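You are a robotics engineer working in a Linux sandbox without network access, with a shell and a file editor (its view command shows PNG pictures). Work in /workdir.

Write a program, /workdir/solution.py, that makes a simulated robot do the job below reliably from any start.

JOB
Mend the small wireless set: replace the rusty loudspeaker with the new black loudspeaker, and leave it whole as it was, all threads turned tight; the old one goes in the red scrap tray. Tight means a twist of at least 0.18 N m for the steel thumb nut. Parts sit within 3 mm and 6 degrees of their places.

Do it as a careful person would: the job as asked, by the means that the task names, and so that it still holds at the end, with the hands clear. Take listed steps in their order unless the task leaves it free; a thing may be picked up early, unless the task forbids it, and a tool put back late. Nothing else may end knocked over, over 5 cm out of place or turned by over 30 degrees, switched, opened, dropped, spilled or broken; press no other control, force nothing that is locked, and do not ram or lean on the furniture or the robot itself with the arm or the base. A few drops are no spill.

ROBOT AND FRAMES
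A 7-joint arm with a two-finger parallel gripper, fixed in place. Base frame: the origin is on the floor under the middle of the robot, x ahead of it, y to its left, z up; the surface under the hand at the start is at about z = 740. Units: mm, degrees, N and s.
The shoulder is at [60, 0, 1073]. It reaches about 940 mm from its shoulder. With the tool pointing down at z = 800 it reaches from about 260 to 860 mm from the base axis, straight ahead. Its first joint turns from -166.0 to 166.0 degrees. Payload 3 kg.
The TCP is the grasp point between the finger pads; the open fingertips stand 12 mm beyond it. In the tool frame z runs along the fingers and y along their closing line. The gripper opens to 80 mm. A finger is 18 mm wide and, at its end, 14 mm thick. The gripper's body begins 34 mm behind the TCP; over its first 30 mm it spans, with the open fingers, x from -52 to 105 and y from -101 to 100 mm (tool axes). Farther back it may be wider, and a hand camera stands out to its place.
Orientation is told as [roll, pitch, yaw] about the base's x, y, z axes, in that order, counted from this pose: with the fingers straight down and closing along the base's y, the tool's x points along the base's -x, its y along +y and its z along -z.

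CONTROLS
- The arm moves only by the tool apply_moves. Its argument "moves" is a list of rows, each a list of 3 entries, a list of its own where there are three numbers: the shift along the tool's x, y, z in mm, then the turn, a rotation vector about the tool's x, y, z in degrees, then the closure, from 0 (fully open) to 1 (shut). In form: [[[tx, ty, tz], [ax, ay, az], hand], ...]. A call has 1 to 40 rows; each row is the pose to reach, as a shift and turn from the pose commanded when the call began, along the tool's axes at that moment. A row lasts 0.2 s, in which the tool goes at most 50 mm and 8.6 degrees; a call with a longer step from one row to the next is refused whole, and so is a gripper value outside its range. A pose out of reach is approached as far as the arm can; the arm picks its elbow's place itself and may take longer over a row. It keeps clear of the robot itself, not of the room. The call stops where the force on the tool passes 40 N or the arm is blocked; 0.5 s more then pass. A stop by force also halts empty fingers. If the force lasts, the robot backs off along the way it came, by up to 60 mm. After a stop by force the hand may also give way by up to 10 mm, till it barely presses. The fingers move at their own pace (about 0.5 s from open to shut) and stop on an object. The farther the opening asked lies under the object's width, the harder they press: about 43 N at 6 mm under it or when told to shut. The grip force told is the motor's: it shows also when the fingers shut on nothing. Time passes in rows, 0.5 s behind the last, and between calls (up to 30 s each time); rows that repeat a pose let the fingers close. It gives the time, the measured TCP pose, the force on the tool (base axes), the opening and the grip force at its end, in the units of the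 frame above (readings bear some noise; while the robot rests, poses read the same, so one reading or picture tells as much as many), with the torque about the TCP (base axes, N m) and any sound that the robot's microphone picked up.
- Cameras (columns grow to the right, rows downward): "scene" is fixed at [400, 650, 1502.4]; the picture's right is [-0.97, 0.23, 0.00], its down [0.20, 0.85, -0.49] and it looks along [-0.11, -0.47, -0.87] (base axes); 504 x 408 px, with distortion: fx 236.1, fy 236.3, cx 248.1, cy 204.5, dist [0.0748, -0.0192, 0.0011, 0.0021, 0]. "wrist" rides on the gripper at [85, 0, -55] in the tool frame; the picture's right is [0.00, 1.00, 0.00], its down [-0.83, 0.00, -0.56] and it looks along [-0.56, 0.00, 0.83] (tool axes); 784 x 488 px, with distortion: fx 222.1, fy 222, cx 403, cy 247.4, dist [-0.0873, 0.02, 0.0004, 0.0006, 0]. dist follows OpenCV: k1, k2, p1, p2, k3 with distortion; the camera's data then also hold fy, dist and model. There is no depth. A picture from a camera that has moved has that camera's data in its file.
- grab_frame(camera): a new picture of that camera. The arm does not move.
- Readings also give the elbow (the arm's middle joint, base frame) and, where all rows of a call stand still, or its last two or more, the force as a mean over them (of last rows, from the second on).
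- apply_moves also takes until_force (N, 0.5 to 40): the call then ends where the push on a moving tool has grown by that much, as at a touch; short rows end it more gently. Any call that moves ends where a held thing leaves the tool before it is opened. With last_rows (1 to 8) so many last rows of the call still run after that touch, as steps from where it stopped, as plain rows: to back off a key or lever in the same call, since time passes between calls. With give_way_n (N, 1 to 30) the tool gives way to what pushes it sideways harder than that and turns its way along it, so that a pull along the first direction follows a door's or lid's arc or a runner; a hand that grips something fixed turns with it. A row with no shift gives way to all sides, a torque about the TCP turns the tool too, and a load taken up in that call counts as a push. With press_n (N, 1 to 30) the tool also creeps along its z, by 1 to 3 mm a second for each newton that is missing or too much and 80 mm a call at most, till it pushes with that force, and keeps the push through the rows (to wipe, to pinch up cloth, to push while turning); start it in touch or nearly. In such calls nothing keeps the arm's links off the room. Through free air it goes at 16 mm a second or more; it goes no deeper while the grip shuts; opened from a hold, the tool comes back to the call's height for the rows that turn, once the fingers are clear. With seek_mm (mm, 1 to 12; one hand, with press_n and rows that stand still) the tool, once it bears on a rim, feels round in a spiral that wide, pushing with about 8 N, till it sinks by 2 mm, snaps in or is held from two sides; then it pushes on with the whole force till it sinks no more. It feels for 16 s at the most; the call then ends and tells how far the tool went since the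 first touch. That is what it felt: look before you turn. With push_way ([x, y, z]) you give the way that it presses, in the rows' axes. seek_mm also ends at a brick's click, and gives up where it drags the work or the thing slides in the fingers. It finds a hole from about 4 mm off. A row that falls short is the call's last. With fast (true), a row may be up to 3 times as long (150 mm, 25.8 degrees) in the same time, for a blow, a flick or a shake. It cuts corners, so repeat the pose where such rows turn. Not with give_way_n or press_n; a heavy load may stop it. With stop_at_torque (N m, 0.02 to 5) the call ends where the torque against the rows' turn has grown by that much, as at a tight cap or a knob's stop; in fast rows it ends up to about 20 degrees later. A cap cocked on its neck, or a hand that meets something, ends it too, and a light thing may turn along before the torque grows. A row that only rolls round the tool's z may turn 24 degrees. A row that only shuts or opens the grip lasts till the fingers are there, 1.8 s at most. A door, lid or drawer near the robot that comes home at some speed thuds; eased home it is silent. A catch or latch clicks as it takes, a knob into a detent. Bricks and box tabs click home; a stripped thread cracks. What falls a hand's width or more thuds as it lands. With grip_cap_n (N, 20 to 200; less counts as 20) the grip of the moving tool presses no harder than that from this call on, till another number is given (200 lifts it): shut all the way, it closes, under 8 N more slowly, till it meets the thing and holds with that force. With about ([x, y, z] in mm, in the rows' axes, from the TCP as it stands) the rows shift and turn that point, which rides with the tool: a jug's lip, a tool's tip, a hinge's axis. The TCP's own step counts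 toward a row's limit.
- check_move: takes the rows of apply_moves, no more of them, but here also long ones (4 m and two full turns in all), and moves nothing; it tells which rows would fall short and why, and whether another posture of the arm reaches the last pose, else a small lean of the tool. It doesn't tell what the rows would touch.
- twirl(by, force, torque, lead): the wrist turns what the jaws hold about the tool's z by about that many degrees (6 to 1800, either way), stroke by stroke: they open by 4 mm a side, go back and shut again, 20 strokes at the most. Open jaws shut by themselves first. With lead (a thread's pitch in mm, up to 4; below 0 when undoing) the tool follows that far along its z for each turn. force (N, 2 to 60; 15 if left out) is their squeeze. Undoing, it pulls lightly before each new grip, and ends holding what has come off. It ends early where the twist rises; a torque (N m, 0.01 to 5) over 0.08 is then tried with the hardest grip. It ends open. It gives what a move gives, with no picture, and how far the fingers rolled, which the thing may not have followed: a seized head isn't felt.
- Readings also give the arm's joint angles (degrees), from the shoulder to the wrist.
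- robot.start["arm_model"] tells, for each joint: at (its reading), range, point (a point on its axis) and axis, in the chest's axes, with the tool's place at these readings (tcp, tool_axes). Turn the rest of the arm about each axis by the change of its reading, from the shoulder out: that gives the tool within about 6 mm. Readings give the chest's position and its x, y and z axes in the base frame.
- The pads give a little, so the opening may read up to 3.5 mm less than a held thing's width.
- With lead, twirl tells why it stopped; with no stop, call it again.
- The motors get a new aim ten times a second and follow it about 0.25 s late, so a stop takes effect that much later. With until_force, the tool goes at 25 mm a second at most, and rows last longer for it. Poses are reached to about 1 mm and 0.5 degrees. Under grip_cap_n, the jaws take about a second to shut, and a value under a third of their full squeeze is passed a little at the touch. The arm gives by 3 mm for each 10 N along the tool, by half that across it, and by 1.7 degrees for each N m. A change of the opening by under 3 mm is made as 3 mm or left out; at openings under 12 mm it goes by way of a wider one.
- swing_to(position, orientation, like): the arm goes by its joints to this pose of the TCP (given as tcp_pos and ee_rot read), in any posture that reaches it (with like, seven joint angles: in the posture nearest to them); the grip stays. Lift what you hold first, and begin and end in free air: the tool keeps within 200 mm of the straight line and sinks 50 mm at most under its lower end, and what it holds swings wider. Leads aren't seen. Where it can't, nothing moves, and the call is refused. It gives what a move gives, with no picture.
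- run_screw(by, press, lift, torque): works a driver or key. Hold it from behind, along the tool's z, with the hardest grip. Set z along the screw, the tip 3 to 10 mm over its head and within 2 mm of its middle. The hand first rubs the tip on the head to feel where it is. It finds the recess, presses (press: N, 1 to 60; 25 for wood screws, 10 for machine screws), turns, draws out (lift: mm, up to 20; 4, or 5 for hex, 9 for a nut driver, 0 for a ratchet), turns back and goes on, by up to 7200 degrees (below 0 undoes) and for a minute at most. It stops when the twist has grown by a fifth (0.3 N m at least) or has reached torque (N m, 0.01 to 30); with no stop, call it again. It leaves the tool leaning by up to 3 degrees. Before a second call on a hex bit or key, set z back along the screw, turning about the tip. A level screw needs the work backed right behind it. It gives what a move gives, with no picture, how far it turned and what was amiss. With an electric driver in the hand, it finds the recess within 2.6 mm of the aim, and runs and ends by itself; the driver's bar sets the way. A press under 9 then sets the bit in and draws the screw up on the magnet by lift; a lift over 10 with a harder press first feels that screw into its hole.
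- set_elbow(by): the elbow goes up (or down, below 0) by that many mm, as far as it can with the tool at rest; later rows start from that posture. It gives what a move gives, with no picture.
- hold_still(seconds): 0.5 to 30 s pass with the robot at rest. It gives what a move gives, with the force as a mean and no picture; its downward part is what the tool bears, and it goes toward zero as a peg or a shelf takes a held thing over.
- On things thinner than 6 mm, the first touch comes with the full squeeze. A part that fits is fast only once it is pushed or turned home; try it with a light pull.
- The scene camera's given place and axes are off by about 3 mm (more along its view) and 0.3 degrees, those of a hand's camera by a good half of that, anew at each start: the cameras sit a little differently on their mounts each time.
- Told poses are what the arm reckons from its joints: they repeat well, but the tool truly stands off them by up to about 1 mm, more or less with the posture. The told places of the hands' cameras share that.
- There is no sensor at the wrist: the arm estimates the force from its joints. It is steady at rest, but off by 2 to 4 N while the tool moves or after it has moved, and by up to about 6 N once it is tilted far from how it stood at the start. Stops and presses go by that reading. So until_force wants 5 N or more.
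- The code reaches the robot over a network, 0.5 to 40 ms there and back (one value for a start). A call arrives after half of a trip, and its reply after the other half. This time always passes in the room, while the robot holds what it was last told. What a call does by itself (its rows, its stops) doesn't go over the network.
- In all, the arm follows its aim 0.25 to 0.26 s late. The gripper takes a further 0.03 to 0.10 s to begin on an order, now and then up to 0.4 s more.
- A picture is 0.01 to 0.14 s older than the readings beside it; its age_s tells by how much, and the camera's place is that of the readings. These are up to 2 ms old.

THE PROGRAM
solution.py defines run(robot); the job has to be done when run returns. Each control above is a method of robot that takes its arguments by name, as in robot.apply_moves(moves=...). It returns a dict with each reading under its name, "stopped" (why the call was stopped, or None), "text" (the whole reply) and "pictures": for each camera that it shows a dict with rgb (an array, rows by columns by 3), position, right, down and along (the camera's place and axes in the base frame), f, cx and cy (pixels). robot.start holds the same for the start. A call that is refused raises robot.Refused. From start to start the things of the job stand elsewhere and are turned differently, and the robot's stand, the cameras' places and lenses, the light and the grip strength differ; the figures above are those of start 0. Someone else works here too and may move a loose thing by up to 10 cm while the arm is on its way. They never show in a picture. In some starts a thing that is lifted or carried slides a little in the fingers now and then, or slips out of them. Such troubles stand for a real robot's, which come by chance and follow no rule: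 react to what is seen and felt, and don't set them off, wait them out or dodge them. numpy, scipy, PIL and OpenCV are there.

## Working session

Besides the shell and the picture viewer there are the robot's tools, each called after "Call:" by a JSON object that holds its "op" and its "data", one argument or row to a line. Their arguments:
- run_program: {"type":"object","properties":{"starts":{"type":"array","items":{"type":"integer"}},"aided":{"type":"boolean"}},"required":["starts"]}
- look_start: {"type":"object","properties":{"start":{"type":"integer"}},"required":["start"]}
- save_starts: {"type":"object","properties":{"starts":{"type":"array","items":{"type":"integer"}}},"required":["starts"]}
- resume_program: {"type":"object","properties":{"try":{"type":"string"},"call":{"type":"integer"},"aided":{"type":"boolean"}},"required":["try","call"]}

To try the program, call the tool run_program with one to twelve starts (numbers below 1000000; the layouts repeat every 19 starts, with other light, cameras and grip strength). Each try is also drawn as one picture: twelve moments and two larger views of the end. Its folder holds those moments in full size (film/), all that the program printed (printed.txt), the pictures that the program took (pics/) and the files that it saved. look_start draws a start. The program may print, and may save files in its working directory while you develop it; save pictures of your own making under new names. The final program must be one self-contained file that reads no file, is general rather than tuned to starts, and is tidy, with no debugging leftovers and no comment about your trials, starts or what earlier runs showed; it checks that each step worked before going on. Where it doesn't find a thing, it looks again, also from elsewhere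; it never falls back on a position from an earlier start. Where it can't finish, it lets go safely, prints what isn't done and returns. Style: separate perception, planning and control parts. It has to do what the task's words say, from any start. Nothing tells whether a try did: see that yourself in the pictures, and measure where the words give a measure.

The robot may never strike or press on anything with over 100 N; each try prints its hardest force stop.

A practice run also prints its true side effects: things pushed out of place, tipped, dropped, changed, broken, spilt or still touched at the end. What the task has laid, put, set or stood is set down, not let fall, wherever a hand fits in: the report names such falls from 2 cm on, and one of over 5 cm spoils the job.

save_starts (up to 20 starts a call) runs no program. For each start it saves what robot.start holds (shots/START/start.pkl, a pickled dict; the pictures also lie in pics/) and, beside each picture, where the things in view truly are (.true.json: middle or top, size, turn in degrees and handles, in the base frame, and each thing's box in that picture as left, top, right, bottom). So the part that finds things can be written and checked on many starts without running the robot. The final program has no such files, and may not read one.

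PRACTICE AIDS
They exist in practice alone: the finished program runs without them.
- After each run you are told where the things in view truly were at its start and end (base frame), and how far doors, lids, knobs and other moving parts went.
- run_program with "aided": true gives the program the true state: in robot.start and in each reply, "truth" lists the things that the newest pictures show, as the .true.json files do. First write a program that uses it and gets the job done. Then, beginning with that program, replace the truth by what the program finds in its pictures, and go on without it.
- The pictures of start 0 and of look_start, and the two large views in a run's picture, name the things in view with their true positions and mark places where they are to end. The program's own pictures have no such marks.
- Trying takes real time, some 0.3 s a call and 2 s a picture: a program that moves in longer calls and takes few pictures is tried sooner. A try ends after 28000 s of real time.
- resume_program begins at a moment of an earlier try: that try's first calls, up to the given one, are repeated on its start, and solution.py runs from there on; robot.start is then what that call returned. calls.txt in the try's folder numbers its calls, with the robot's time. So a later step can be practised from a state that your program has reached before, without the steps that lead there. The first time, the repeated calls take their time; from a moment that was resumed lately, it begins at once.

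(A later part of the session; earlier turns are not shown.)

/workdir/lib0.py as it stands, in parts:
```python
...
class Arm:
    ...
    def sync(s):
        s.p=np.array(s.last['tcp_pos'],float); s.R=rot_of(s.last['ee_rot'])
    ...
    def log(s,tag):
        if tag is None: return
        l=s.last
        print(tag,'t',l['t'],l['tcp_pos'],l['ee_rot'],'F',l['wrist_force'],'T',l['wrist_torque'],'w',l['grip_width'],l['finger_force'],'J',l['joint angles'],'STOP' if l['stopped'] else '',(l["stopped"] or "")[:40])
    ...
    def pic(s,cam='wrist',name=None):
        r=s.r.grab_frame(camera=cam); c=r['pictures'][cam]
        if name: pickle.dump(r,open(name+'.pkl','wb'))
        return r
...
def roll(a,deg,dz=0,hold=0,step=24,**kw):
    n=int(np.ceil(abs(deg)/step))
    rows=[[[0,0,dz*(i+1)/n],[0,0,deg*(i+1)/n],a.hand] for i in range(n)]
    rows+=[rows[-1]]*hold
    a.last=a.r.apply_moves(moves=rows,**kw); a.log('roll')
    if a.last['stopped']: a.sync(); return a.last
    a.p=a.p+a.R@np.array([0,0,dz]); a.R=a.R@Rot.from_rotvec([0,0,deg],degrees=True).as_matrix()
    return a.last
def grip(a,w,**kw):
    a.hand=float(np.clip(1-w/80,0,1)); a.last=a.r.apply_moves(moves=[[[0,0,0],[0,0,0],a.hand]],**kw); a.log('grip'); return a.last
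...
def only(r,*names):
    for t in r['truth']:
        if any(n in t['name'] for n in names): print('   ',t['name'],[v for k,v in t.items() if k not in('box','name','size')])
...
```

```bash
cd /workdir; cat runs/015_start14/printed.txt | sed 's/ F \[/ F[/' | cut -c1-260
```

```text
go t 805.4 [655.9, -211.3, 905.5] [0.3, 0.1, 18.9] F[0.9, -1.0, -1.2] T [0.08, 0.06, 0.04] w 39.8 0.1 J [-21.0, 25.9, 1.5, 108.2, -0.7, 46.1, -38.0]  
go t 806.3 [656.0, -211.5, 886.8] [0.3, 0.2, 18.7] F[1.6, -0.9, -0.2] T [0.23, 0.11, 0.01] w 39.8 0.1 J [-20.9, 27.8, 1.4, 108.4, -0.8, 44.1, -37.8]  
go t 807.5 [654.9, -211.0, 875.4] [0.3, 0.1, 18.7] F[0.9, -0.9, -1.4] T [0.07, 0.11, -0.01] w 39.8 0.0 J [-20.9, 28.7, 1.4, 108.8, -0.8, 42.7, -37.8]  
grip t 808.4 [654.9, -210.9, 875.4] [0.3, 0.1, 18.7] F[0.9, -0.9, -1.4] T [0.07, 0.11, 0.0] w 0.0 35.0 J [-20.9, 28.8, 1.4, 108.8, -0.8, 42.7, -37.8]  
go t 809.1 [654.8, -210.8, 889.6] [0.3, 0.1, 18.7] F[0.4, 0.0, 0.7] T [0.02, 0.06, -0.13] w 0.0 34.7 J [-20.9, 27.2, 1.4, 108.8, -0.7, 44.3, -37.8]  
{'name': 'midget back cover', 'centre': [658.0, -211.0, 848.0], 'size': [227.0, 157.0, 23.0], 'yaw': -81.0, 'tilt': 0, 'foot_top_z': [836.0, 860.0]}
go t 814.3 [653.5, -211.5, 871.9] [-0.2, 0.1, 18.7] F[-0.8, 0.0, 0.3] T [0.12, 0.08, -0.01] w 0.0 34.6 J [-20.7, 28.8, 1.2, 109.4, -1.1, 41.7, -37.5] STOP stopped in row 4: the force on the tool 
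go t 815.0 [653.6, -210.9, 889.6] [0.1, 0.0, 18.8] F[1.0, -0.5, -2.4] T [0.17, -0.03, -0.15] w 0.0 35.2 J [-20.9, 27.0, 1.4, 109.2, -0.7, 43.8, -37.9]  
{'name': 'midget back cover', 'centre': [658.0, -211.0, 848.0], 'size': [227.0, 157.0, 23.0], 'yaw': -81.0, 'tilt': 0, 'foot_top_z': [836.0, 860.0]}
go t 821.8 [653.2, -211.5, 872.0] [0.2, 0.0, 19.7] F[-0.5, -1.7, -0.1] T [0.25, -0.15, 0.07] w 0.0 35.0 J [-21.0, 28.8, 1.5, 109.4, -0.8, 42.0, -38.9] STOP stopped in row 4: the force on the tool 
go t 822.6 [653.1, -211.9, 889.4] [0.2, 0.0, 19.8] F[-0.3, -0.6, -1.4] T [0.09, 0.1, -0.13] w 0.0 35.0 J [-21.1, 27.1, 1.5, 109.2, -0.8, 43.9, -39.0]  
{'name': 'midget back cover', 'centre': [658.0, -212.0, 848.0], 'size': [227.0, 157.0, 23.0], 'yaw': -81.0, 'tilt': 0, 'foot_top_z': [836.0, 860.0]}
go t 826.2 [653.4, -210.8, 871.9] [0.2, 0.0, 19.7] F[-0.2, -0.4, 0.8] T [0.09, 0.11, 0.1] w 0.0 34.4 J [-21.0, 28.8, 1.5, 109.4, -0.8, 42.0, -38.8] STOP stopped in row 4: the force on the tool 
go t 826.9 [653.5, -212.0, 888.8] [0.2, 0.0, 19.7] F[0.0, -1.4, -1.1] T [0.24, -0.1, -0.07] w 0.0 34.6 J [-21.1, 27.2, 1.5, 109.1, -0.7, 43.9, -39.0]  
{'name': 'midget back cover', 'centre': [658.0, -212.0, 848.0], 'size': [227.0, 157.0, 23.0], 'yaw': -81.0, 'tilt': 0, 'foot_top_z': [836.0, 860.0]}
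go t 830.5 [653.5, -211.8, 872.0] [-0.3, 0.0, 20.2] F[-1.3, -1.7, 1.1] T [0.28, -0.03, -0.02] w 0.0 34.9 J [-20.9, 28.7, 1.3, 109.5, -1.2, 41.5, -39.0] STOP stopped in row 4: the force on the tool 
go t 831.2 [653.1, -211.5, 889.3] [-0.3, 0.0, 20.2] F[-0.4, -2.0, -0.6] T [0.25, -0.13, 0.03] w 0.0 34.8 J [-20.9, 26.9, 1.3, 109.6, -1.2, 43.4, -39.0]  
go t 832.9 [653.1, -211.5, 871.8] [-0.3, 0.0, 20.2] F[0.1, -2.0, -0.6] T [0.34, 0.17, -0.03] w 0.0 34.8 J [-20.8, 28.7, 1.3, 109.6, -1.2, 41.5, -39.0] STOP stopped in row 6: the force on the tool 
    midget radio cabinet [[650.0, -213.0, 798.0], -81.0, 0, [740.0, 856.0]]
    midget back cover [[658.0, -212.0, 848.0], -81.0, 0, [836.0, 860.0]]
grip t 833.8 [653.0, -211.4, 871.7] [-0.3, 0.0, 20.2] F[0.9, -1.7, -1.3] T [0.26, 0.13, -0.05] w 40.0 0.1 J [-20.8, 28.7, 1.3, 109.6, -1.2, 41.5, -39.0]  
go t 834.7 [653.3, -212.2, 951.6] [0.1, -0.2, 20.3] F[1.5, -0.1, -2.4] T [0.03, 0.16, -0.06] w 40.0 0.2 J [-21.2, 21.4, 1.5, 107.8, -0.5, 50.7, -39.7]  
    midget radio cabinet [[650.0, -213.0, 798.0], -81.0, 0, [740.0, 856.0]]
    midget back cover [[657.0, -210.0, 848.0], -81.0, 0, [836.0, 860.0]]
    steel thumb nut [[519.0, -30.0, 747.0], 179.0, 0, [740.0, 755.0]]
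    steel thumb nut [[516.0, 31.0, 751.0], -108.0, 48, [733.0, 768.0]]
go t 837.1 [519.1, -30.5, 927.1] [-0.2, -0.5, 89.9] F[0.0, -1.9, -2.9] T [0.28, -0.01, 0.09] w 44.0 0.2 J [-17.4, -1.4, 13.5, 144.4, 1.4, 36.9, -94.8]  
go t 838.2 [519.8, -29.1, 817.1] [0.0, -0.4, 90.0] F[1.2, -0.2, -2.6] T [0.08, 0.16, 0.13] w 44.0 0.0 J [-15.8, 15.6, 10.8, 144.4, -7.1, 20.4, -88.7]  
    steel thumb nut [[519.0, -30.0, 747.0], 179.0, 0, [740.0, 755.0]]
    steel thumb nut [[516.0, 31.0, 751.0], -108.0, 48, [733.0, 768.0]]
go t 839.0 [519.6, -29.6, 787.8] [-0.1, -0.4, 90.0] F[-0.1, -1.1, -0.9] T [0.16, -0.16, -0.06] w 44.0 0.0 J [-14.5, 20.6, 8.9, 143.5, -9.6, 16.3, -86.9]  
go t 839.9 [519.4, -29.8, 769.5] [0.0, -0.4, 89.9] F[0.9, 0.9, -0.4] T [-0.07, -0.01, 0.03] w 44.0 0.1 J [-13.5, 23.8, 7.6, 142.7, -10.9, 14.0, -85.9]  
go t 841.0 [519.5, -29.3, 756.3] [0.0, -0.4, 90.0] F[1.4, -0.6, -0.7] T [0.09, 0.03, -0.05] w 44.0 0.0 J [-12.7, 26.1, 6.6, 142.0, -11.7, 12.3, -85.3]  
grip t 841.9 [519.4, -29.3, 756.1] [0.0, -0.4, 90.0] F[1.5, -0.4, -0.7] T [0.07, 0.06, -0.06] w 24.9 44.7 J [-12.6, 26.1, 6.6, 142.0, -11.7, 12.3, -85.3]  
go t 843.2 [519.2, -30.0, 905.7] [0.0, -0.4, 90.0] F[-0.6, -0.4, -1.8] T [0.1, -0.09, -0.12] w 24.9 44.9 J [-18.8, 1.6, 14.9, 144.8, 0.0, 33.7, -93.9]  
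    steel thumb nut [[519.0, -31.0, 897.0], 179.0, 0, [890.0, 905.0]]
    steel thumb nut [[516.0, 31.0, 751.0], -108.0, 48, [733.0, 768.0]]
go t 845.5 [646.0, -141.2, 901.1] [-0.2, -0.1, 149.7] F[1.5, 0.4, -2.0] T [-0.05, 0.12, -0.02] w 24.9 45.4 J [-28.2, 22.7, 15.2, 115.5, -8.2, 42.9, -157.8]  
    midget back cover [[657.0, -210.0, 848.0], -81.0, 0, [836.0, 860.0]]
    steel thumb nut [[646.0, -142.0, 893.0], -121.0, 0, [885.0, 900.0]]
    steel thumb nut [[516.0, 31.0, 751.0], -108.0, 48, [733.0, 768.0]]
PROBE 0 0 [-0.04 -0.11  3.2 ] [ 0.26  0.49 -1.4 ] True [0.3, -2.0, -2.4] [0.34, -0.01, -0.11] 24.9
PROBE -1 0 [-1.14 -0.21  3.1 ] [-0.64  0.39 -5.8 ] False [3.9, 1.0, -1.2] [0.02, 0.06, -0.07] 24.9
PROBE 1 0 [ 1.66 -0.41  2.7 ] [ 1.56 -0.11 -0.3 ] True [-0.7, -0.5, -0.5] [0.16, -0.09, 0.07] 24.9
PROBE 0 -1 [ 0.66 -0.91  2.7 ] [ 1.06 -1.41  0.  ] True [0.2, -0.3, 0.6] [0.16, 0.12, -0.03] 24.9
PROBE 0 1 [0.46 0.69 3.1 ] [ 0.56  0.59 -6.3 ] False [1.6, 0.9, -1.5] [-0.02, 0.29, 0.07] 24.9
PROBE -2 0 [-2.24 -0.11  3.1 ] [-2.04 -0.21  0.1 ] True [-0.4, -0.2, -0.5] [-0.04, 0.01, -0.06] 24.9
PROBE 2 0 [2.06 0.09 3.1 ] [ 2.06 -0.21 -0.4 ] True [1.3, 0.3, -1.7] [0.03, 0.17, -0.05] 24.9
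PROBE 0 -2 [-0.14 -1.81  2.3 ] [-0.04 -1.91  0.2 ] True [-1.1, -0.4, -0.4] [0.23, -0.04, 0.1] 24.8
PROBE 0 2 [-0.14  1.69  3.9 ] [-0.04  1.39 -5.3 ] False [2.6, -3.4, -1.4] [0.05, 0.09, 0.14] 24.8
    midget back cover [[657.0, -210.0, 848.0], -81.0, 0, [836.0, 860.0]]
    steel thumb nut [[645.0, -139.0, 872.0], -128.0, 2, [864.0, 880.0]]
    steel thumb nut [[516.0, 31.0, 751.0], -108.0, 48, [733.0, 768.0]]
go t 900.9 [645.3, -140.1, 862.0] [0.1, 0.2, 149.8] F[0.7, -0.1, -0.4] T [0.09, -0.11, 0.07] w 24.5 44.9 J [-28.7, 26.9, 15.5, 116.0, -11.4, 38.3, -155.5] STOP stopped in row 7: the force on the tool 
    midget back cover [[657.0, -210.0, 848.0], -81.0, 0, [836.0, 860.0]]
    steel thumb nut [[645.0, -140.0, 854.0], -130.0, 0, [846.0, 861.0]]
    steel thumb nut [[516.0, 31.0, 751.0], -108.0, 48, [733.0, 768.0]]
[320.0, -80.0]
roll t 903.9 [645.7, -140.5, 861.1] [0.1, -0.1, -90.7] F[2.1, 0.4, -2.1] T [0.14, -0.02, -0.01] w 24.8 27.9 J [11.6, 28.9, -25.6, 115.5, 19.0, 39.6, 64.6]  
    midget radio cabinet [[649.0, -213.0, 798.0], -81.0, 0, [740.0, 856.0]]
    steel thumb nut [[645.0, -140.0, 853.0], -11.0, 0, [845.0, 860.0]]
    steel thumb nut [[516.0, 31.0, 751.0], -108.0, 48, [733.0, 768.0]]
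grip t 904.8 [644.5, -141.0, 861.2] [0.1, -0.1, -90.2] F[-0.2, -0.5, -1.5] T [0.09, 0.0, -0.01] w 35.8 0.0 J [11.5, 28.7, -25.6, 115.7, 18.9, 39.5, 64.1]  
roll t 907.4 [645.2, -140.8, 861.5] [0.3, 0.0, 150.0] F[-0.1, 0.0, -1.6] T [0.07, -0.05, -0.01] w 35.8 0.1 J [-30.1, 27.3, 17.0, 115.7, -12.8, 38.9, -154.9]  
grip t 908.7 [645.0, -140.1, 861.2] [0.3, -0.1, 149.8] F[-2.5, 1.4, -0.6] T [0.18, -0.17, -0.12] w 24.8 21.9 J [-30.0, 27.3, 16.9, 115.7, -12.7, 39.0, -154.7]  
roll t 912.7 [645.1, -140.5, 860.4] [0.1, 0.1, -89.5] F[0.9, -0.6, -0.5] T [0.17, 0.09, -0.01] w 24.8 22.5 J [11.9, 29.0, -26.0, 115.5, 19.6, 39.7, 62.9] STOP stopped in row 10: the torque grew by th
    midget radio cabinet [[649.0, -213.0, 798.0], -81.0, 0, [740.0, 856.0]]
    steel thumb nut [[645.0, -141.0, 852.0], 108.0, 0, [845.0, 860.0]]
    steel thumb nut [[516.0, 31.0, 751.0], -108.0, 48, [733.0, 768.0]]
stopped in row 10: the torque grew by the amount asked; the commanded pose is now the measured one
still t 913.7 [645.1, -140.5, 860.4] [0.1, 0.1, -89.4] F[0.6, -1.2, -0.5] T [0.16, 0.08, -0.01] w 24.8 22.0 J [11.9, 29.0, -26.0, 115.5, 19.6, 39.6, 62.9]  
grip t 914.6 [645.1, -140.5, 860.4] [0.1, 0.1, -89.4] F[1.0, -1.2, -0.5] T [0.17, 0.1, 0.01] w 35.8 0.0 J [11.9, 29.0, -26.0, 115.5, 19.6, 39.6, 62.9]  
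still t 915.7 [645.1, -140.5, 860.4] [0.1, 0.1, -89.4] F[0.9, -1.3, -0.5] T [0.17, 0.1, 0.01] w 35.8 0.1 J [11.9, 29.0, -26.0, 115.5, 19.6, 39.6, 62.9]  
    midget radio cabinet [[649.0, -213.0, 798.0], -81.0, 0, [740.0, 856.0]]
    midget back cover [[657.0, -210.0, 848.0], -81.0, 0, [836.0, 860.0]]
    steel thumb nut [[645.0, -141.0, 852.0], 108.0, 0, [845.0, 860.0]]
    steel thumb nut [[516.0, 31.0, 751.0], -108.0, 48, [733.0, 768.0]]
```

```bash
cd /workdir; tail -1 runs/015_start14/calls.txt
cat > ex2.py <<'EOF'
def run(robot):
    a=Arm(robot); a.hand=1-36/80; K="joints allow a turn about the tool's z of"
    r=a.pic(); only(r,'nut','cover'); a.last=robot.hold_still(seconds=0.5); a.log('still')
    def still(): a.last=robot.hold_still(seconds=0.5); a.log('still'); return a.last
    for k in range(9):
        lo=a.last[K][1]; print(a.last[K]); roll(a,max(lo+30,-336)); grip(a,0,grip_cap_n=25); print(a.last[K]); t0=a.last['wrist_torque'][2]
        d=min(a.last[K][0]-30,336); r=roll(a,d,dz=d/360,stop_at_torque=0.3); only(r,'nut','cabinet')
        t1=r['wrist_torque'][2]
        if r['stopped']: still()
        grip(a,36); t2=a.last['wrist_torque'][2]; print('TORQUE',t0,t1,t2)
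        if abs(t1-t2)>0.12: break
    only(a.pic(),'nut','cover','cabinet')
    roll(a,max(a.last[K][1]+30,-120))
    for cap,tq,step in((25,0.3,4),(200,0.3,4),(200,0.45,4)):
        grip(a,0,grip_cap_n=cap); r=roll(a,60,stop_at_torque=tq,step=step); only(r,'nut','cabinet'); still(); grip(a,36); still(); only(a.last,'nut')
    grip(a,0,grip_cap_n=200)
    for i in range(8): roll(a,-0.5); only(a.last,'nut')
    for i in range(6): roll(a,-2); only(a.last,'nut')
    grip(a,36)
    r=robot.twirl(by=120,force=30,torque=0.3,lead=1); print(r['text']); only(r,'nut','cabinet'); a.last=r; a.sync()
    only(a.pic(),'nut','cover','cabinet')
EOF
cat lib0.py ex2.py > solution.py
```

```text
794 915.7 s grab_frame
```

Call:
{"op": "resume_program", "data": {
  "try": "015_start14",
  "call": 794,
  "aided": true
}}

```text
start 14: the program crashed; ended at 917 s after 2 calls; force stops 0; side effects: none; picture: runs/016_start14/film.png
truly, at the start (base frame, mm): midget radio cabinet middle [654.0, -214.0, 798.0], turned -81.0 degrees; new black loudspeaker middle [707.0, 63.0, 764.0], turned -76.0 degrees; midget back cover middle [661.0, -213.0, 848.0], turned -81.0 degrees; steel thumb nut middle [649.0, -142.0, 848.0], turned -81.0 degrees; steel thumb nut middle [672.0, -284.0, 848.0], turned -81.0 degrees; red scrap tray top [926.0, 112.0, 744.0], turned 90.0 degrees
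truly, at the end (base frame, mm): midget radio cabinet middle [649.0, -213.0, 798.0], turned -81.0 degrees; white speaker clamp middle [617.0, 84.0, 753.0], turned -98.0 degrees; midget back cover middle [657.0, -211.0, 848.0], turned -81.0 degrees; steel thumb nut middle [645.0, -141.0, 852.0], turned 122.0 degrees; steel thumb nut middle [516.0, 31.0, 751.0], turned -108.0 degrees; radio leaflet middle [1047.0, -221.0, 873.0], turned -90.0 degrees
    midget back cover [[657.0, -211.0, 848.0], -81.0, 0, [836.0, 860.0]]
    steel thumb nut [[645.0, -141.0, 852.0], 122.0, 0, [845.0, 860.0]]
    steel thumb nut [[516.0, 31.0, 751.0], -108.0, 48, [733.0, 768.0]]
still t 916.8 [645.5, -140.5, 860.4] [0.0, -0.1, -87.1] F [1.1, -1.1, -1.2] T [0.19, 0.12, -0.06] w 36.3 0.0 J [11.5, 29.0, -25.6, 115.4, 19.0, 39.6, 61.0]  
Traceback (most recent call last):
  File "solution.py", line 92, in run
    lo=a.last[K][1]; print(a.last[K]); roll(a,max(lo+30,-336)); grip(a,0,grip_cap_n=25); print(a.last[K]); t0=a.last['wrist_torque'][2]
       ~~~~~~^^^
KeyError: "joints allow a turn about the tool's z of"
```

```bash
cd /workdir; cat runs/016_start14/printed.txt | grep -v '516.0, 31' | cut -c1-260
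```

```text
    midget back cover [[657.0, -211.0, 848.0], -81.0, 0, [836.0, 860.0]]
    steel thumb nut [[645.0, -141.0, 852.0], 122.0, 0, [845.0, 860.0]]
still t 916.8 [645.5, -140.5, 860.4] [0.0, -0.1, -87.1] F [1.1, -1.1, -1.2] T [0.19, 0.12, -0.06] w 36.3 0.0 J [11.5, 29.0, -25.6, 115.4, 19.0, 39.6, 61.0]  
Traceback (most recent call last):
  File "solution.py", line 92, in run
    lo=a.last[K][1]; print(a.last[K]); roll(a,max(lo+30,-336)); grip(a,0,grip_cap_n=25); print(a.last[K]); t0=a.last['wrist_torque'][2]
       ~~~~~~^^^
KeyError: "joints allow a turn about the tool's z of"
```

```bash
cd /workdir; sed -i 's/lo=a.last\[K\]\[1\]; print(a.last\[K\]); roll(a,max(lo+30,-336))/lo=-190-a.last["joint angles"][6]; roll(a,max(lo,-336))/; s/print(a.last\[K\]); t0/t0/; s/d=min(a.last\[K\]\[0\]-30,336)/d=min(119-a.last["joint angles"][6],336)/; s/roll(a,max(a.last\[K\]\[1\]+30,-120))/roll(a,max(-190-a.last["joint angles"][6],-150))/' ex2.py; cat lib0.py ex2.py > solution.py
```

```text
(no output)
```

Call:
{"op": "resume_program", "data": {
  "try": "015_start14",
  "call": 794,
  "aided": true
}}

```text
start 14: the program ran to its end; ended at 1017 s after 66 calls; force stops 0; side effects: none; picture: runs/017_start14/film.png
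truly, at the start (base frame, mm): midget radio cabinet middle [654.0, -214.0, 798.0], turned -81.0 degrees; new black loudspeaker middle [707.0, 63.0, 764.0], turned -76.0 degrees; midget back cover middle [661.0, -213.0, 848.0], turned -81.0 degrees; steel thumb nut middle [649.0, -142.0, 848.0], turned -81.0 degrees; steel thumb nut middle [672.0, -284.0, 848.0], turned -81.0 degrees; red scrap tray top [926.0, 112.0, 744.0], turned 90.0 degrees
truly, at the end (base frame, mm): midget radio cabinet middle [649.0, -213.0, 798.0], turned -81.0 degrees; white speaker clamp middle [617.0, 84.0, 753.0], turned -98.0 degrees; midget back cover middle [657.0, -210.0, 848.0], turned -81.0 degrees; steel thumb nut middle [645.0, -140.0, 848.0], turned -132.0 degrees; steel thumb nut middle [516.0, 31.0, 751.0], turned -108.0 degrees; rusty loudspeaker middle [904.0, 105.0, 780.0], turned -52.0 degrees; red scrap tray middle [926.0, 112.0, 754.0], turned -90.0 degrees; radio leaflet middle [1047.0, -221.0, 873.0], turned -90.0 degrees
  steel thumb nut [[645.0, -140.0, 848.0], -137.0, 0, [840.0, 855.0]]
    steel thumb nut [[516.0, 31.0, 751.0], -108.0, 48, [733.0, 768.0]]
roll t 1001.9 [644.3, -140.7, 854.6] [-0.1, -0.4, 32.7] F [-0.1, -1.6, -0.9] T [0.3, 0.2, -0.36] w 24.6 45.4 J [-10.8, 26.6, -2.8, 116.5, 2.6, 36.6, -48.1]  
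    steel thumb nut [[645.0, -140.0, 848.0], -135.0, 0, [840.0, 855.0]]
    steel thumb nut [[516.0, 31.0, 751.0], -108.0, 48, [733.0, 768.0]]
roll t 1002.6 [644.3, -140.8, 854.6] [-0.1, -0.4, 34.6] F [2.4, -2.0, -2.4] T [0.09, -0.14, -0.4] w 24.6 45.4 J [-11.1, 26.6, -2.5, 116.5, 2.3, 36.6, -49.8]  
    steel thumb nut [[645.0, -140.0, 848.0], -133.0, 0, [840.0, 855.0]]
    steel thumb nut [[516.0, 31.0, 751.0], -108.0, 48, [733.0, 768.0]]
roll t 1003.3 [644.3, -140.8, 854.6] [-0.1, -0.4, 37.0] F [4.3, -2.1, -1.4] T [0.48, 0.4, -0.38] w 24.6 45.1 J [-11.6, 26.6, -2.0, 116.5, 2.0, 36.6, -52.0]  
    steel thumb nut [[645.0, -140.0, 848.0], -131.0, 0, [840.0, 855.0]]
    steel thumb nut [[516.0, 31.0, 751.0], -108.0, 48, [733.0, 768.0]]
roll t 1004.0 [644.3, -140.9, 854.6] [-0.1, -0.4, 38.6] F [3.1, -0.9, -3.7] T [0.31, 0.19, -0.35] w 24.6 45.3 J [-11.9, 26.6, -1.7, 116.5, 1.8, 36.6, -53.4]  
    steel thumb nut [[645.0, -140.0, 848.0], -129.0, 0, [840.0, 855.0]]
    steel thumb nut [[516.0, 31.0, 751.0], -108.0, 48, [733.0, 768.0]]
grip t 1004.9 [644.3, -140.9, 854.6] [-0.1, -0.4, 39.1] F [0.3, -0.1, -3.1] T [0.23, -0.04, -0.05] w 35.6 0.1 J [-12.0, 26.6, -1.6, 116.4, 1.7, 36.7, -53.9]  
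t: 1016.5
tcp_pos: [644.2, -140.9, 854.6]
ee_rot: [-0.1, -0.5, 32.1]
wrist_force: [-0.1, 0.7, -1.1]
mean force: [-0.13, 0.68, -1.05]
wrist_torque: [-0.07, -0.1, -0.01]
grip_width: 38.8
finger_force: 0.1
joint angles: [-10.8, 26.6, -2.8, 116.5, 2.6, 36.6, -47.5]
elbow: [271.1, -44.0, 1318.9]
chest position: [0.1, 0.0, 1073.0]
chest axes: [[1.0, 0.0, 0.0], [0.0, 1.0, 0.0], [0.0, 0.0, 1.0]]
fingers rolled: 2.0
strokes: 2
stopped: the twist at the wrist rose to the torque asked for
    midget radio cabinet [[649.0, -213.0, 798.0], -81.0, 0, [740.0, 856.0]]
    steel thumb nut [[645.0, -140.0, 848.0], -132.0, 0, [840.0, 855.0]]
    steel thumb nut [[516.0, 31.0, 751.0], -108.0, 48, [733.0, 768.0]]
    midget radio cabinet [[649.0, -213.0, 798.0], -81.0, 0, [740.0, 856.0]]
    midget back cover [[657.0, -210.0, 848.0], -81.0, 0, [836.0, 859.0]]
    steel thumb nut [[645.0, -140.0, 848.0], -132.0, 0, [840.0, 855.0]]
    steel thumb nut [[516.0, 31.0, 751.0], -108.0, 48, [733.0, 768.0]]
```

```bash
cd /workdir; cat runs/017_start14/printed.txt | grep -v '516.0, 31' | sed 's/\[8[34][0-9].0, 8[56][0-9].0\]//; s/    steel thumb//' | cut -c1-220
```

```text
    midget back cover [[657.0, -211.0, 848.0], -81.0, 0, ]
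 nut [[645.0, -141.0, 852.0], 122.0, 0, ]
still t 916.8 [645.6, -140.4, 860.2] [0.0, -0.1, -87.1] F [1.0, -1.1, -1.2] T [0.18, 0.12, -0.05] w 36.3 0.0 J [11.5, 29.0, -25.6, 115.4, 19.0, 39.6, 61.0]  
roll t 919.5 [645.9, -140.8, 861.0] [0.1, 0.3, 163.9] F [-0.2, -1.8, -2.8] T [0.24, 0.05, -0.02] w 36.3 0.1 J [-33.6, 27.8, 20.5, 115.8, -15.3, 38.7, -167.2]  
grip t 920.8 [645.2, -140.4, 861.0] [0.1, 0.2, 163.9] F [-0.8, -0.7, -2.9] T [0.25, -0.08, -0.02] w 24.8 21.6 J [-33.6, 27.7, 20.5, 115.9, -15.3, 38.6, -167.2]  
roll t 924.2 [645.3, -140.6, 859.9] [0.1, -0.1, -122.2] F [0.7, 0.6, -1.2] T [0.06, 0.12, -0.05] w 24.8 22.2 J [16.5, 30.4, -30.8, 115.2, 23.4, 40.4, 93.3]  
    midget radio cabinet [[649.0, -213.0, 798.0], -81.0, 0, [740.0, 856.0]]
 nut [[645.0, -141.0, 851.0], -165.0, 0, ]
grip t 925.2 [645.3, -140.6, 860.0] [0.1, 0.0, -122.3] F [1.0, 0.7, -1.3] T [0.07, 0.13, -0.06] w 35.8 0.0 J [16.5, 30.4, -30.8, 115.2, 23.4, 40.4, 93.4]  
TORQUE -0.02 -0.05 -0.06
roll t 928.1 [645.1, -140.1, 860.1] [-0.1, 0.3, 161.7] F [0.5, 0.2, -1.4] T [0.09, 0.0, 0.09] w 35.8 0.1 J [-32.8, 27.7, 19.6, 116.0, -14.5, 38.3, -165.5]  
grip t 929.2 [644.9, -140.3, 859.9] [-0.1, 0.3, 160.9] F [0.4, -0.8, -0.5] T [0.14, -0.01, 0.05] w 25.1 26.5 J [-32.6, 27.6, 19.5, 116.0, -14.3, 38.3, -164.8]  
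roll t 932.2 [645.1, -140.9, 859.0] [0.1, 0.2, -123.0] F [0.5, 0.5, -0.7] T [0.0, 0.07, -0.06] w 25.1 26.9 J [16.9, 30.6, -31.2, 115.3, 24.2, 40.4, 93.4]  
    midget radio cabinet [[649.0, -213.0, 798.0], -81.0, 0, [740.0, 856.0]]
 nut [[645.0, -141.0, 851.0], -89.0, 0, ]
grip t 933.1 [645.1, -140.8, 859.0] [0.1, 0.2, -123.0] F [0.8, 0.9, -0.7] T [-0.04, 0.09, -0.08] w 36.1 0.0 J [16.8, 30.6, -31.2, 115.3, 24.2, 40.3, 93.4]  
TORQUE 0.05 -0.06 -0.08
roll t 936.1 [646.0, -141.0, 859.6] [0.0, 0.0, 160.8] F [1.6, -0.9, -0.9] T [0.11, 0.01, -0.03] w 36.1 0.2 J [-32.2, 27.9, 19.1, 115.5, -14.2, 38.7, -164.8]  
grip t 937.2 [645.8, -141.0, 859.2] [0.1, 0.0, 160.5] F [2.0, -2.1, -2.6] T [0.23, 0.02, -0.03] w 24.9 21.7 J [-32.1, 27.9, 19.0, 115.6, -14.2, 38.7, -164.5]  
roll t 940.5 [645.4, -140.2, 858.2] [0.1, 0.2, -123.2] F [0.4, -1.1, -1.8] T [0.28, -0.05, -0.09] w 24.9 21.6 J [17.5, 30.9, -31.8, 115.2, 25.0, 40.4, 93.2]  
    midget radio cabinet [[649.0, -213.0, 798.0], -81.0, 0, [740.0, 856.0]]
 nut [[645.0, -141.0, 850.0], -13.0, 0, ]
grip t 941.4 [645.4, -140.3, 858.2] [0.1, 0.2, -123.1] F [0.1, -1.3, -1.9] T [0.16, 0.0, -0.08] w 35.9 0.1 J [17.5, 30.9, -31.8, 115.2, 24.9, 40.4, 93.2]  
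TORQUE -0.03 -0.09 -0.08
roll t 944.3 [645.3, -140.7, 857.7] [0.1, 0.4, 160.7] F [-0.4, -2.0, -1.6] T [0.29, -0.06, -0.02] w 35.9 0.0 J [-32.0, 27.9, 18.8, 116.0, -14.3, 38.0, -164.6]  
grip t 945.5 [645.3, -140.6, 857.7] [0.0, 0.4, 160.2] F [0.0, -2.9, -1.6] T [0.39, -0.07, -0.04] w 25.3 21.5 J [-32.0, 27.8, 18.8, 116.0, -14.2, 37.9, -164.2]  
roll t 949.0 [645.3, -140.4, 857.0] [0.1, 0.3, -123.0] F [2.6, -0.2, -2.8] T [0.16, 0.31, -0.11] w 25.0 25.7 J [17.6, 31.1, -31.9, 115.2, 25.3, 40.3, 92.7]  
    midget radio cabinet [[649.0, -213.0, 798.0], -81.0, 0, [740.0, 856.0]]
 nut [[645.0, -141.0, 849.0], 65.0, 0, ]
grip t 949.7 [645.2, -140.6, 857.0] [0.1, 0.3, -123.0] F [3.2, -1.9, -1.4] T [0.28, 0.43, -0.02] w 36.0 0.0 J [17.5, 31.1, -31.9, 115.2, 25.3, 40.3, 92.7]  
TORQUE -0.04 -0.11 -0.02
roll t 952.6 [645.6, -140.4, 857.1] [0.1, 0.0, 160.0] F [0.2, -0.2, -2.2] T [0.11, 0.05, 0.03] w 36.0 0.0 J [-33.2, 28.3, 20.1, 115.5, -15.2, 38.7, -163.4]  
grip t 953.9 [645.4, -140.5, 857.5] [0.0, 0.0, 159.9] F [1.4, 0.0, -1.4] T [0.21, 0.23, 0.02] w 25.1 21.2 J [-33.2, 28.2, 20.1, 115.6, -15.1, 38.7, -163.3]  
roll t 956.8 [645.4, -140.4, 856.7] [0.2, 0.0, -122.6] F [-1.4, -1.8, -0.8] T [0.28, -0.09, -0.01] w 25.1 21.7 J [16.6, 30.8, -30.8, 115.3, 24.0, 40.0, 93.3]  
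    midget radio cabinet [[649.0, -213.0, 798.0], -81.0, 0, [740.0, 856.0]]
 nut [[645.0, -141.0, 848.0], 142.0, 0, ]
grip t 957.8 [645.4, -140.4, 856.7] [0.2, 0.0, -122.5] F [-1.1, -1.9, -0.4] T [0.32, -0.1, -0.01] w 36.1 0.2 J [16.6, 30.8, -30.8, 115.3, 23.9, 40.0, 93.3]  
TORQUE 0.02 -0.01 -0.01
roll t 960.7 [646.0, -140.4, 856.0] [-0.1, 0.0, 161.3] F [0.3, -1.1, -2.8] T [0.29, 0.04, -0.01] w 36.1 0.1 J [-33.4, 28.4, 20.3, 115.5, -15.2, 38.5, -164.6]  
grip t 962.0 [645.9, -140.5, 856.2] [-0.1, 0.2, 160.8] F [1.2, -1.2, -1.5] T [0.19, -0.05, -0.04] w 24.8 25.9 J [-33.3, 28.4, 20.2, 115.7, -15.2, 38.3, -164.2]  
roll t 965.2 [645.6, -140.0, 855.6] [0.1, -0.1, -117.4] F [0.4, -1.3, -1.1] T [0.14, -0.16, 0.02] w 24.8 25.3 J [16.0, 30.7, -30.1, 115.2, 23.4, 39.9, 88.5] STOP stopped in row 12: the torque grew by th
    midget radio cabinet [[649.0, -213.0, 798.0], -81.0, 0, [740.0, 856.0]]
 nut [[645.0, -141.0, 848.0], -132.0, 0, ]
still t 966.2 [645.6, -140.0, 855.6] [0.1, -0.1, -117.2] F [0.9, -1.7, -1.2] T [0.33, 0.15, 0.04] w 24.6 25.8 J [15.9, 30.7, -30.1, 115.2, 23.4, 39.9, 88.3]  
grip t 966.9 [645.5, -140.0, 855.6] [0.1, -0.1, -117.2] F [-0.1, -1.7, -1.3] T [0.25, -0.01, 0.06] w 35.6 0.1 J [15.9, 30.7, -30.1, 115.2, 23.4, 39.9, 88.3]  
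TORQUE -0.04 0.02 0.06
roll t 969.8 [645.5, -140.8, 855.8] [0.1, 0.1, 161.3] F [0.9, -1.4, -1.6] T [0.2, 0.1, -0.02] w 35.6 0.0 J [-34.4, 28.6, 21.3, 115.6, -16.4, 38.5, -163.9]  
grip t 970.9 [645.6, -140.3, 856.1] [0.1, 0.2, 161.2] F [1.6, -1.0, -1.6] T [0.12, 0.18, -0.11] w 25.1 21.4 J [-34.3, 28.5, 21.2, 115.7, -16.3, 38.4, -163.8]  
roll t 975.5 [645.6, -139.9, 855.6] [0.1, -0.2, -121.6] F [-0.2, -2.0, 1.5] T [0.14, -0.05, 0.08] w 24.8 21.9 J [16.0, 30.8, -30.1, 115.1, 23.2, 40.0, 92.9]  
    midget radio cabinet [[649.0, -213.0, 798.0], -81.0, 0, [740.0, 856.0]]
 nut [[645.0, -141.0, 848.0], -135.0, 0, ]
grip t 976.4 [645.5, -140.2, 854.6] [0.1, -0.2, -121.7] F [0.0, -1.4, -1.5] T [0.14, 0.02, -0.08] w 35.8 0.1 J [15.9, 30.9, -30.0, 115.1, 23.2, 39.9, 92.9]  
TORQUE -0.11 0.08 -0.08
    midget radio cabinet [[649.0, -213.0, 798.0], -81.0, 0, [740.0, 856.0]]
    midget back cover [[657.0, -210.0, 848.0], -81.0, 0, ]
 nut [[645.0, -141.0, 848.0], -135.0, 0, ]
roll t 978.3 [644.6, -139.7, 854.7] [-0.1, -0.1, 28.5] F [0.9, -0.7, -0.9] T [0.29, 0.11, -0.05] w 35.8 0.0 J [-11.3, 26.7, -2.1, 116.3, 1.6, 36.9, -43.1]  
grip t 979.6 [644.8, -140.4, 854.7] [-0.1, -0.1, 28.5] F [0.3, -1.3, -0.7] T [0.49, 0.17, -0.01] w 24.8 22.1 J [-11.3, 26.7, -2.2, 116.2, 1.7, 37.0, -43.1]  
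roll t 980.5 [644.6, -140.5, 854.7] [0.0, -0.2, 27.0] F [-0.2, -0.3, -0.7] T [0.04, -0.02, 0.07] w 24.9 22.4 J [-9.5, 26.7, -4.1, 116.3, 3.3, 36.9, -42.8] STOP stopped in row 2: the torque grew by the
    midget radio cabinet [[649.0, -213.0, 798.0], -81.0, 0, [740.0, 856.0]]
 nut [[645.0, -140.0, 848.0], -135.0, 0, ]
still t 981.5 [644.6, -140.5, 854.7] [0.0, -0.2, 27.1] F [0.0, -0.1, -0.8] T [-0.09, -0.08, -0.01] w 24.8 22.6 J [-9.5, 26.7, -4.1, 116.3, 3.2, 36.9, -42.9]  
grip t 982.4 [644.6, -140.5, 854.7] [0.0, -0.2, 27.1] F [-0.2, -0.7, -0.7] T [0.05, -0.05, -0.04] w 35.8 0.1 J [-9.5, 26.7, -4.1, 116.3, 3.2, 36.9, -42.8]  
still t 983.5 [644.6, -140.5, 854.7] [0.0, -0.2, 27.1] F [-0.2, -0.7, -0.6] T [0.06, -0.04, -0.05] w 35.8 0.1 J [-9.5, 26.7, -4.1, 116.3, 3.2, 36.9, -42.8]  
 nut [[645.0, -140.0, 848.0], -135.0, 0, ]
grip t 984.4 [644.6, -140.5, 854.7] [0.0, -0.2, 27.2] F [-0.7, -0.7, 0.2] T [0.31, 0.03, 0.11] w 24.6 45.0 J [-9.5, 26.7, -4.1, 116.3, 3.2, 36.9, -42.9]  
roll t 985.2 [644.5, -140.5, 854.7] [0.0, -0.2, 26.5] F [0.9, -0.4, -1.0] T [-0.14, 0.0, -0.13] w 24.6 45.2 J [-9.4, 26.7, -4.2, 116.3, 3.3, 36.9, -42.2] STOP stopped in row 2: the torque grew by the
    midget radio cabinet [[649.0, -213.0, 798.0], -81.0, 0, [740.0, 856.0]]
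 nut [[645.0, -140.0, 848.0], -138.0, 0, ]
still t 986.2 [644.5, -140.5, 854.7] [-0.1, -0.2, 26.7] F [0.5, -0.9, -0.1] T [0.36, 0.19, 0.08] w 24.6 45.5 J [-9.4, 26.7, -4.1, 116.3, 3.3, 36.9, -42.4]  
grip t 987.1 [644.5, -140.5, 854.7] [-0.1, -0.2, 26.7] F [1.5, -0.8, -1.1] T [0.11, 0.11, 0.0] w 35.6 0.1 J [-9.4, 26.7, -4.1, 116.3, 3.3, 36.9, -42.4]  
still t 988.1 [644.5, -140.5, 854.6] [-0.1, -0.2, 26.7] F [1.4, -0.9, -1.0] T [0.13, 0.1, 0.0] w 35.6 0.0 J [-9.4, 26.7, -4.1, 116.3, 3.3, 36.9, -42.4]  
 nut [[645.0, -140.0, 848.0], -138.0, 0, ]
grip t 989.1 [644.5, -140.5, 854.6] [-0.1, -0.2, 26.7] F [1.3, -1.2, -0.3] T [0.43, 0.24, 0.06] w 24.6 45.0 J [-9.4, 26.7, -4.1, 116.3, 3.3, 36.9, -42.4]  
roll t 990.1 [644.5, -140.4, 854.6] [0.0, -0.2, 22.8] F [1.7, -1.3, -1.0] T [0.46, 0.28, -0.07] w 24.6 45.0 J [-8.8, 26.8, -4.8, 116.3, 3.8, 36.9, -38.8] STOP stopped in row 3: the torque grew by the
    midget radio cabinet [[649.0, -213.0, 798.0], -81.0, 0, [740.0, 856.0]]
 nut [[645.0, -140.0, 848.0], -141.0, 0, ]
still t 991.1 [644.5, -140.4, 854.6] [0.0, -0.2, 23.0] F [1.5, -0.9, -1.2] T [0.05, 0.18, 0.06] w 24.6 45.1 J [-8.8, 26.7, -4.7, 116.3, 3.7, 36.9, -39.1]  
grip t 992.0 [644.5, -140.4, 854.6] [0.0, -0.2, 23.1] F [2.1, -1.2, -1.1] T [0.25, 0.26, 0.01] w 35.6 0.0 J [-8.8, 26.7, -4.7, 116.3, 3.7, 36.9, -39.1]  
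still t 993.0 [644.5, -140.4, 854.6] [0.0, -0.2, 23.1] F [2.0, -1.2, -1.1] T [0.26, 0.26, 0.01] w 35.6 0.1 J [-8.8, 26.7, -4.7, 116.3, 3.7, 36.9, -39.1]  
 nut [[645.0, -140.0, 848.0], -141.0, 0, ]
grip t 994.0 [644.5, -140.5, 854.6] [0.0, -0.2, 23.1] F [1.9, -0.8, -1.2] T [-0.05, 0.16, -0.03] w 24.6 44.9 J [-8.8, 26.7, -4.7, 116.3, 3.7, 36.9, -39.1]  
roll t 994.7 [644.5, -140.5, 854.6] [0.0, -0.3, 23.4] F [2.2, -1.2, -1.0] T [0.48, 0.28, 0.02] w 24.6 45.2 J [-8.9, 26.7, -4.7, 116.3, 3.7, 36.8, -39.4]  
 nut [[645.0, -140.0, 848.0], -141.0, 0, ]
roll t 995.4 [644.5, -140.5, 854.6] [0.0, -0.3, 23.7] F [2.3, -1.1, -1.2] T [0.12, 0.22, -0.24] w 24.6 45.2 J [-9.0, 26.7, -4.6, 116.4, 3.7, 36.8, -39.7]  
 nut [[645.0, -140.0, 848.0], -141.0, 0, ]
roll t 996.1 [644.4, -140.5, 854.6] [0.0, -0.3, 24.4] F [1.4, -1.1, -1.2] T [0.5, 0.27, -0.22] w 24.6 45.0 J [-9.1, 26.7, -4.5, 116.4, 3.6, 36.8, -40.4]  
 nut [[645.0, -140.0, 848.0], -141.0, 0, ]
roll t 996.8 [644.4, -140.5, 854.6] [0.0, -0.3, 24.7] F [1.6, -1.5, -1.8] T [0.47, 0.18, -0.15] w 24.6 44.9 J [-9.2, 26.7, -4.4, 116.4, 3.5, 36.8, -40.7]  
 nut [[645.0, -140.0, 848.0], -140.0, 0, ]
roll t 997.5 [644.4, -140.5, 854.6] [0.0, -0.3, 25.3] F [1.7, -0.8, -1.9] T [0.19, 0.2, -0.38] w 24.6 45.4 J [-9.3, 26.7, -4.3, 116.4, 3.5, 36.7, -41.2]  
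 nut [[645.0, -140.0, 848.0], -140.0, 0, ]
roll t 998.3 [644.4, -140.5, 854.6] [0.0, -0.4, 25.6] F [1.1, -0.7, -1.2] T [0.45, 0.27, -0.17] w 24.6 45.0 J [-9.4, 26.7, -4.2, 116.4, 3.5, 36.7, -41.5]  
 nut [[645.0, -140.0, 848.0], -140.0, 0, ]
roll t 999.0 [644.3, -140.6, 854.6] [0.0, -0.4, 26.2] F [0.2, -0.4, -2.0] T [0.26, 0.09, -0.19] w 24.6 44.7 J [-9.5, 26.7, -4.1, 116.4, 3.4, 36.7, -42.1]  
 nut [[645.0, -140.0, 848.0], -140.0, 0, ]
roll t 999.7 [644.3, -140.6, 854.6] [-0.1, -0.4, 26.7] F [1.1, -0.7, -1.8] T [0.1, 0.18, -0.42] w 24.6 44.9 J [-9.6, 26.7, -4.0, 116.5, 3.3, 36.7, -42.6]  
 nut [[645.0, -140.0, 848.0], -140.0, 0, ]
roll t 1000.4 [644.3, -140.6, 854.6] [-0.1, -0.4, 28.4] F [2.1, -1.4, -1.0] T [0.0, 0.03, -0.42] w 24.6 44.9 J [-9.9, 26.6, -3.7, 116.5, 3.2, 36.6, -44.1]  
 nut [[645.0, -140.0, 848.0], -139.0, 0, ]
roll t 1001.1 [644.3, -140.7, 854.6] [-0.1, -0.4, 30.6] F [1.4, -1.9, -1.1] T [0.37, 0.22, -0.43] w 24.6 45.2 J [-10.4, 26.6, -3.2, 116.5, 2.9, 36.6, -46.1]  
 nut [[645.0, -140.0, 848.0], -137.0, 0, ]
roll t 1001.9 [644.3, -140.7, 854.6] [-0.1, -0.4, 32.7] F [-0.1, -1.6, -0.9] T [0.3, 0.2, -0.36] w 24.6 45.4 J [-10.8, 26.6, -2.8, 116.5, 2.6, 36.6, -48.1]  
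 nut [[645.0, -140.0, 848.0], -135.0, 0, ]
roll t 1002.6 [644.3, -140.8, 854.6] [-0.1, -0.4, 34.6] F [2.4, -2.0, -2.4] T [0.09, -0.14, -0.4] w 24.6 45.4 J [-11.1, 26.6, -2.5, 116.5, 2.3, 36.6, -49.8]  
 nut [[645.0, -140.0, 848.0], -133.0, 0, ]
roll t 1003.3 [644.3, -140.8, 854.6] [-0.1, -0.4, 37.0] F [4.3, -2.1, -1.4] T [0.48, 0.4, -0.38] w 24.6 45.1 J [-11.6, 26.6, -2.0, 116.5, 2.0, 36.6, -52.0]  
 nut [[645.0, -140.0, 848.0], -131.0, 0, ]
roll t 1004.0 [644.3, -140.9, 854.6] [-0.1, -0.4, 38.6] F [3.1, -0.9, -3.7] T [0.31, 0.19, -0.35] w 24.6 45.3 J [-11.9, 26.6, -1.7, 116.5, 1.8, 36.6, -53.4]  
 nut [[645.0, -140.0, 848.0], -129.0, 0, ]
grip t 1004.9 [644.3, -140.9, 854.6] [-0.1, -0.4, 39.1] F [0.3, -0.1, -3.1] T [0.23, -0.04, -0.05] w 35.6 0.1 J [-12.0, 26.6, -1.6, 116.4, 1.7, 36.7, -53.9]  
t: 1016.5
tcp_pos: [644.2, -140.9, 854.6]
ee_rot: [-0.1, -0.5, 32.1]
wrist_force: [-0.1, 0.7, -1.1]
mean force: [-0.13, 0.68, -1.05]
wrist_torque: [-0.07, -0.1, -0.01]
grip_width: 38.8
finger_force: 0.1
joint angles: [-10.8, 26.6, -2.8, 116.5, 2.6, 36.6, -47.5]
elbow: [271.1, -44.0, 1318.9]
chest position: [0.1, 0.0, 1073.0]
chest axes: [[1.0, 0.0, 0.0], [0.0, 1.0, 0.0], [0.0, 0.0, 1.0]]
fingers rolled: 2.0
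strokes: 2
stopped: the twist at the wrist rose to the torque asked for
    midget radio cabinet [[649.0, -213.0, 798.0], -81.0, 0, [740.0, 856.0]]
 nut [[645.0, -140.0, 848.0], -132.0, 0, ]
    midget radio cabinet [[649.0, -213.0, 798.0], -81.0, 0, [740.0, 856.0]]
    midget back cover [[657.0, -210.0, 848.0], -81.0, 0, ]
 nut [[645.0, -140.0, 848.0], -132.0, 0, ]
```

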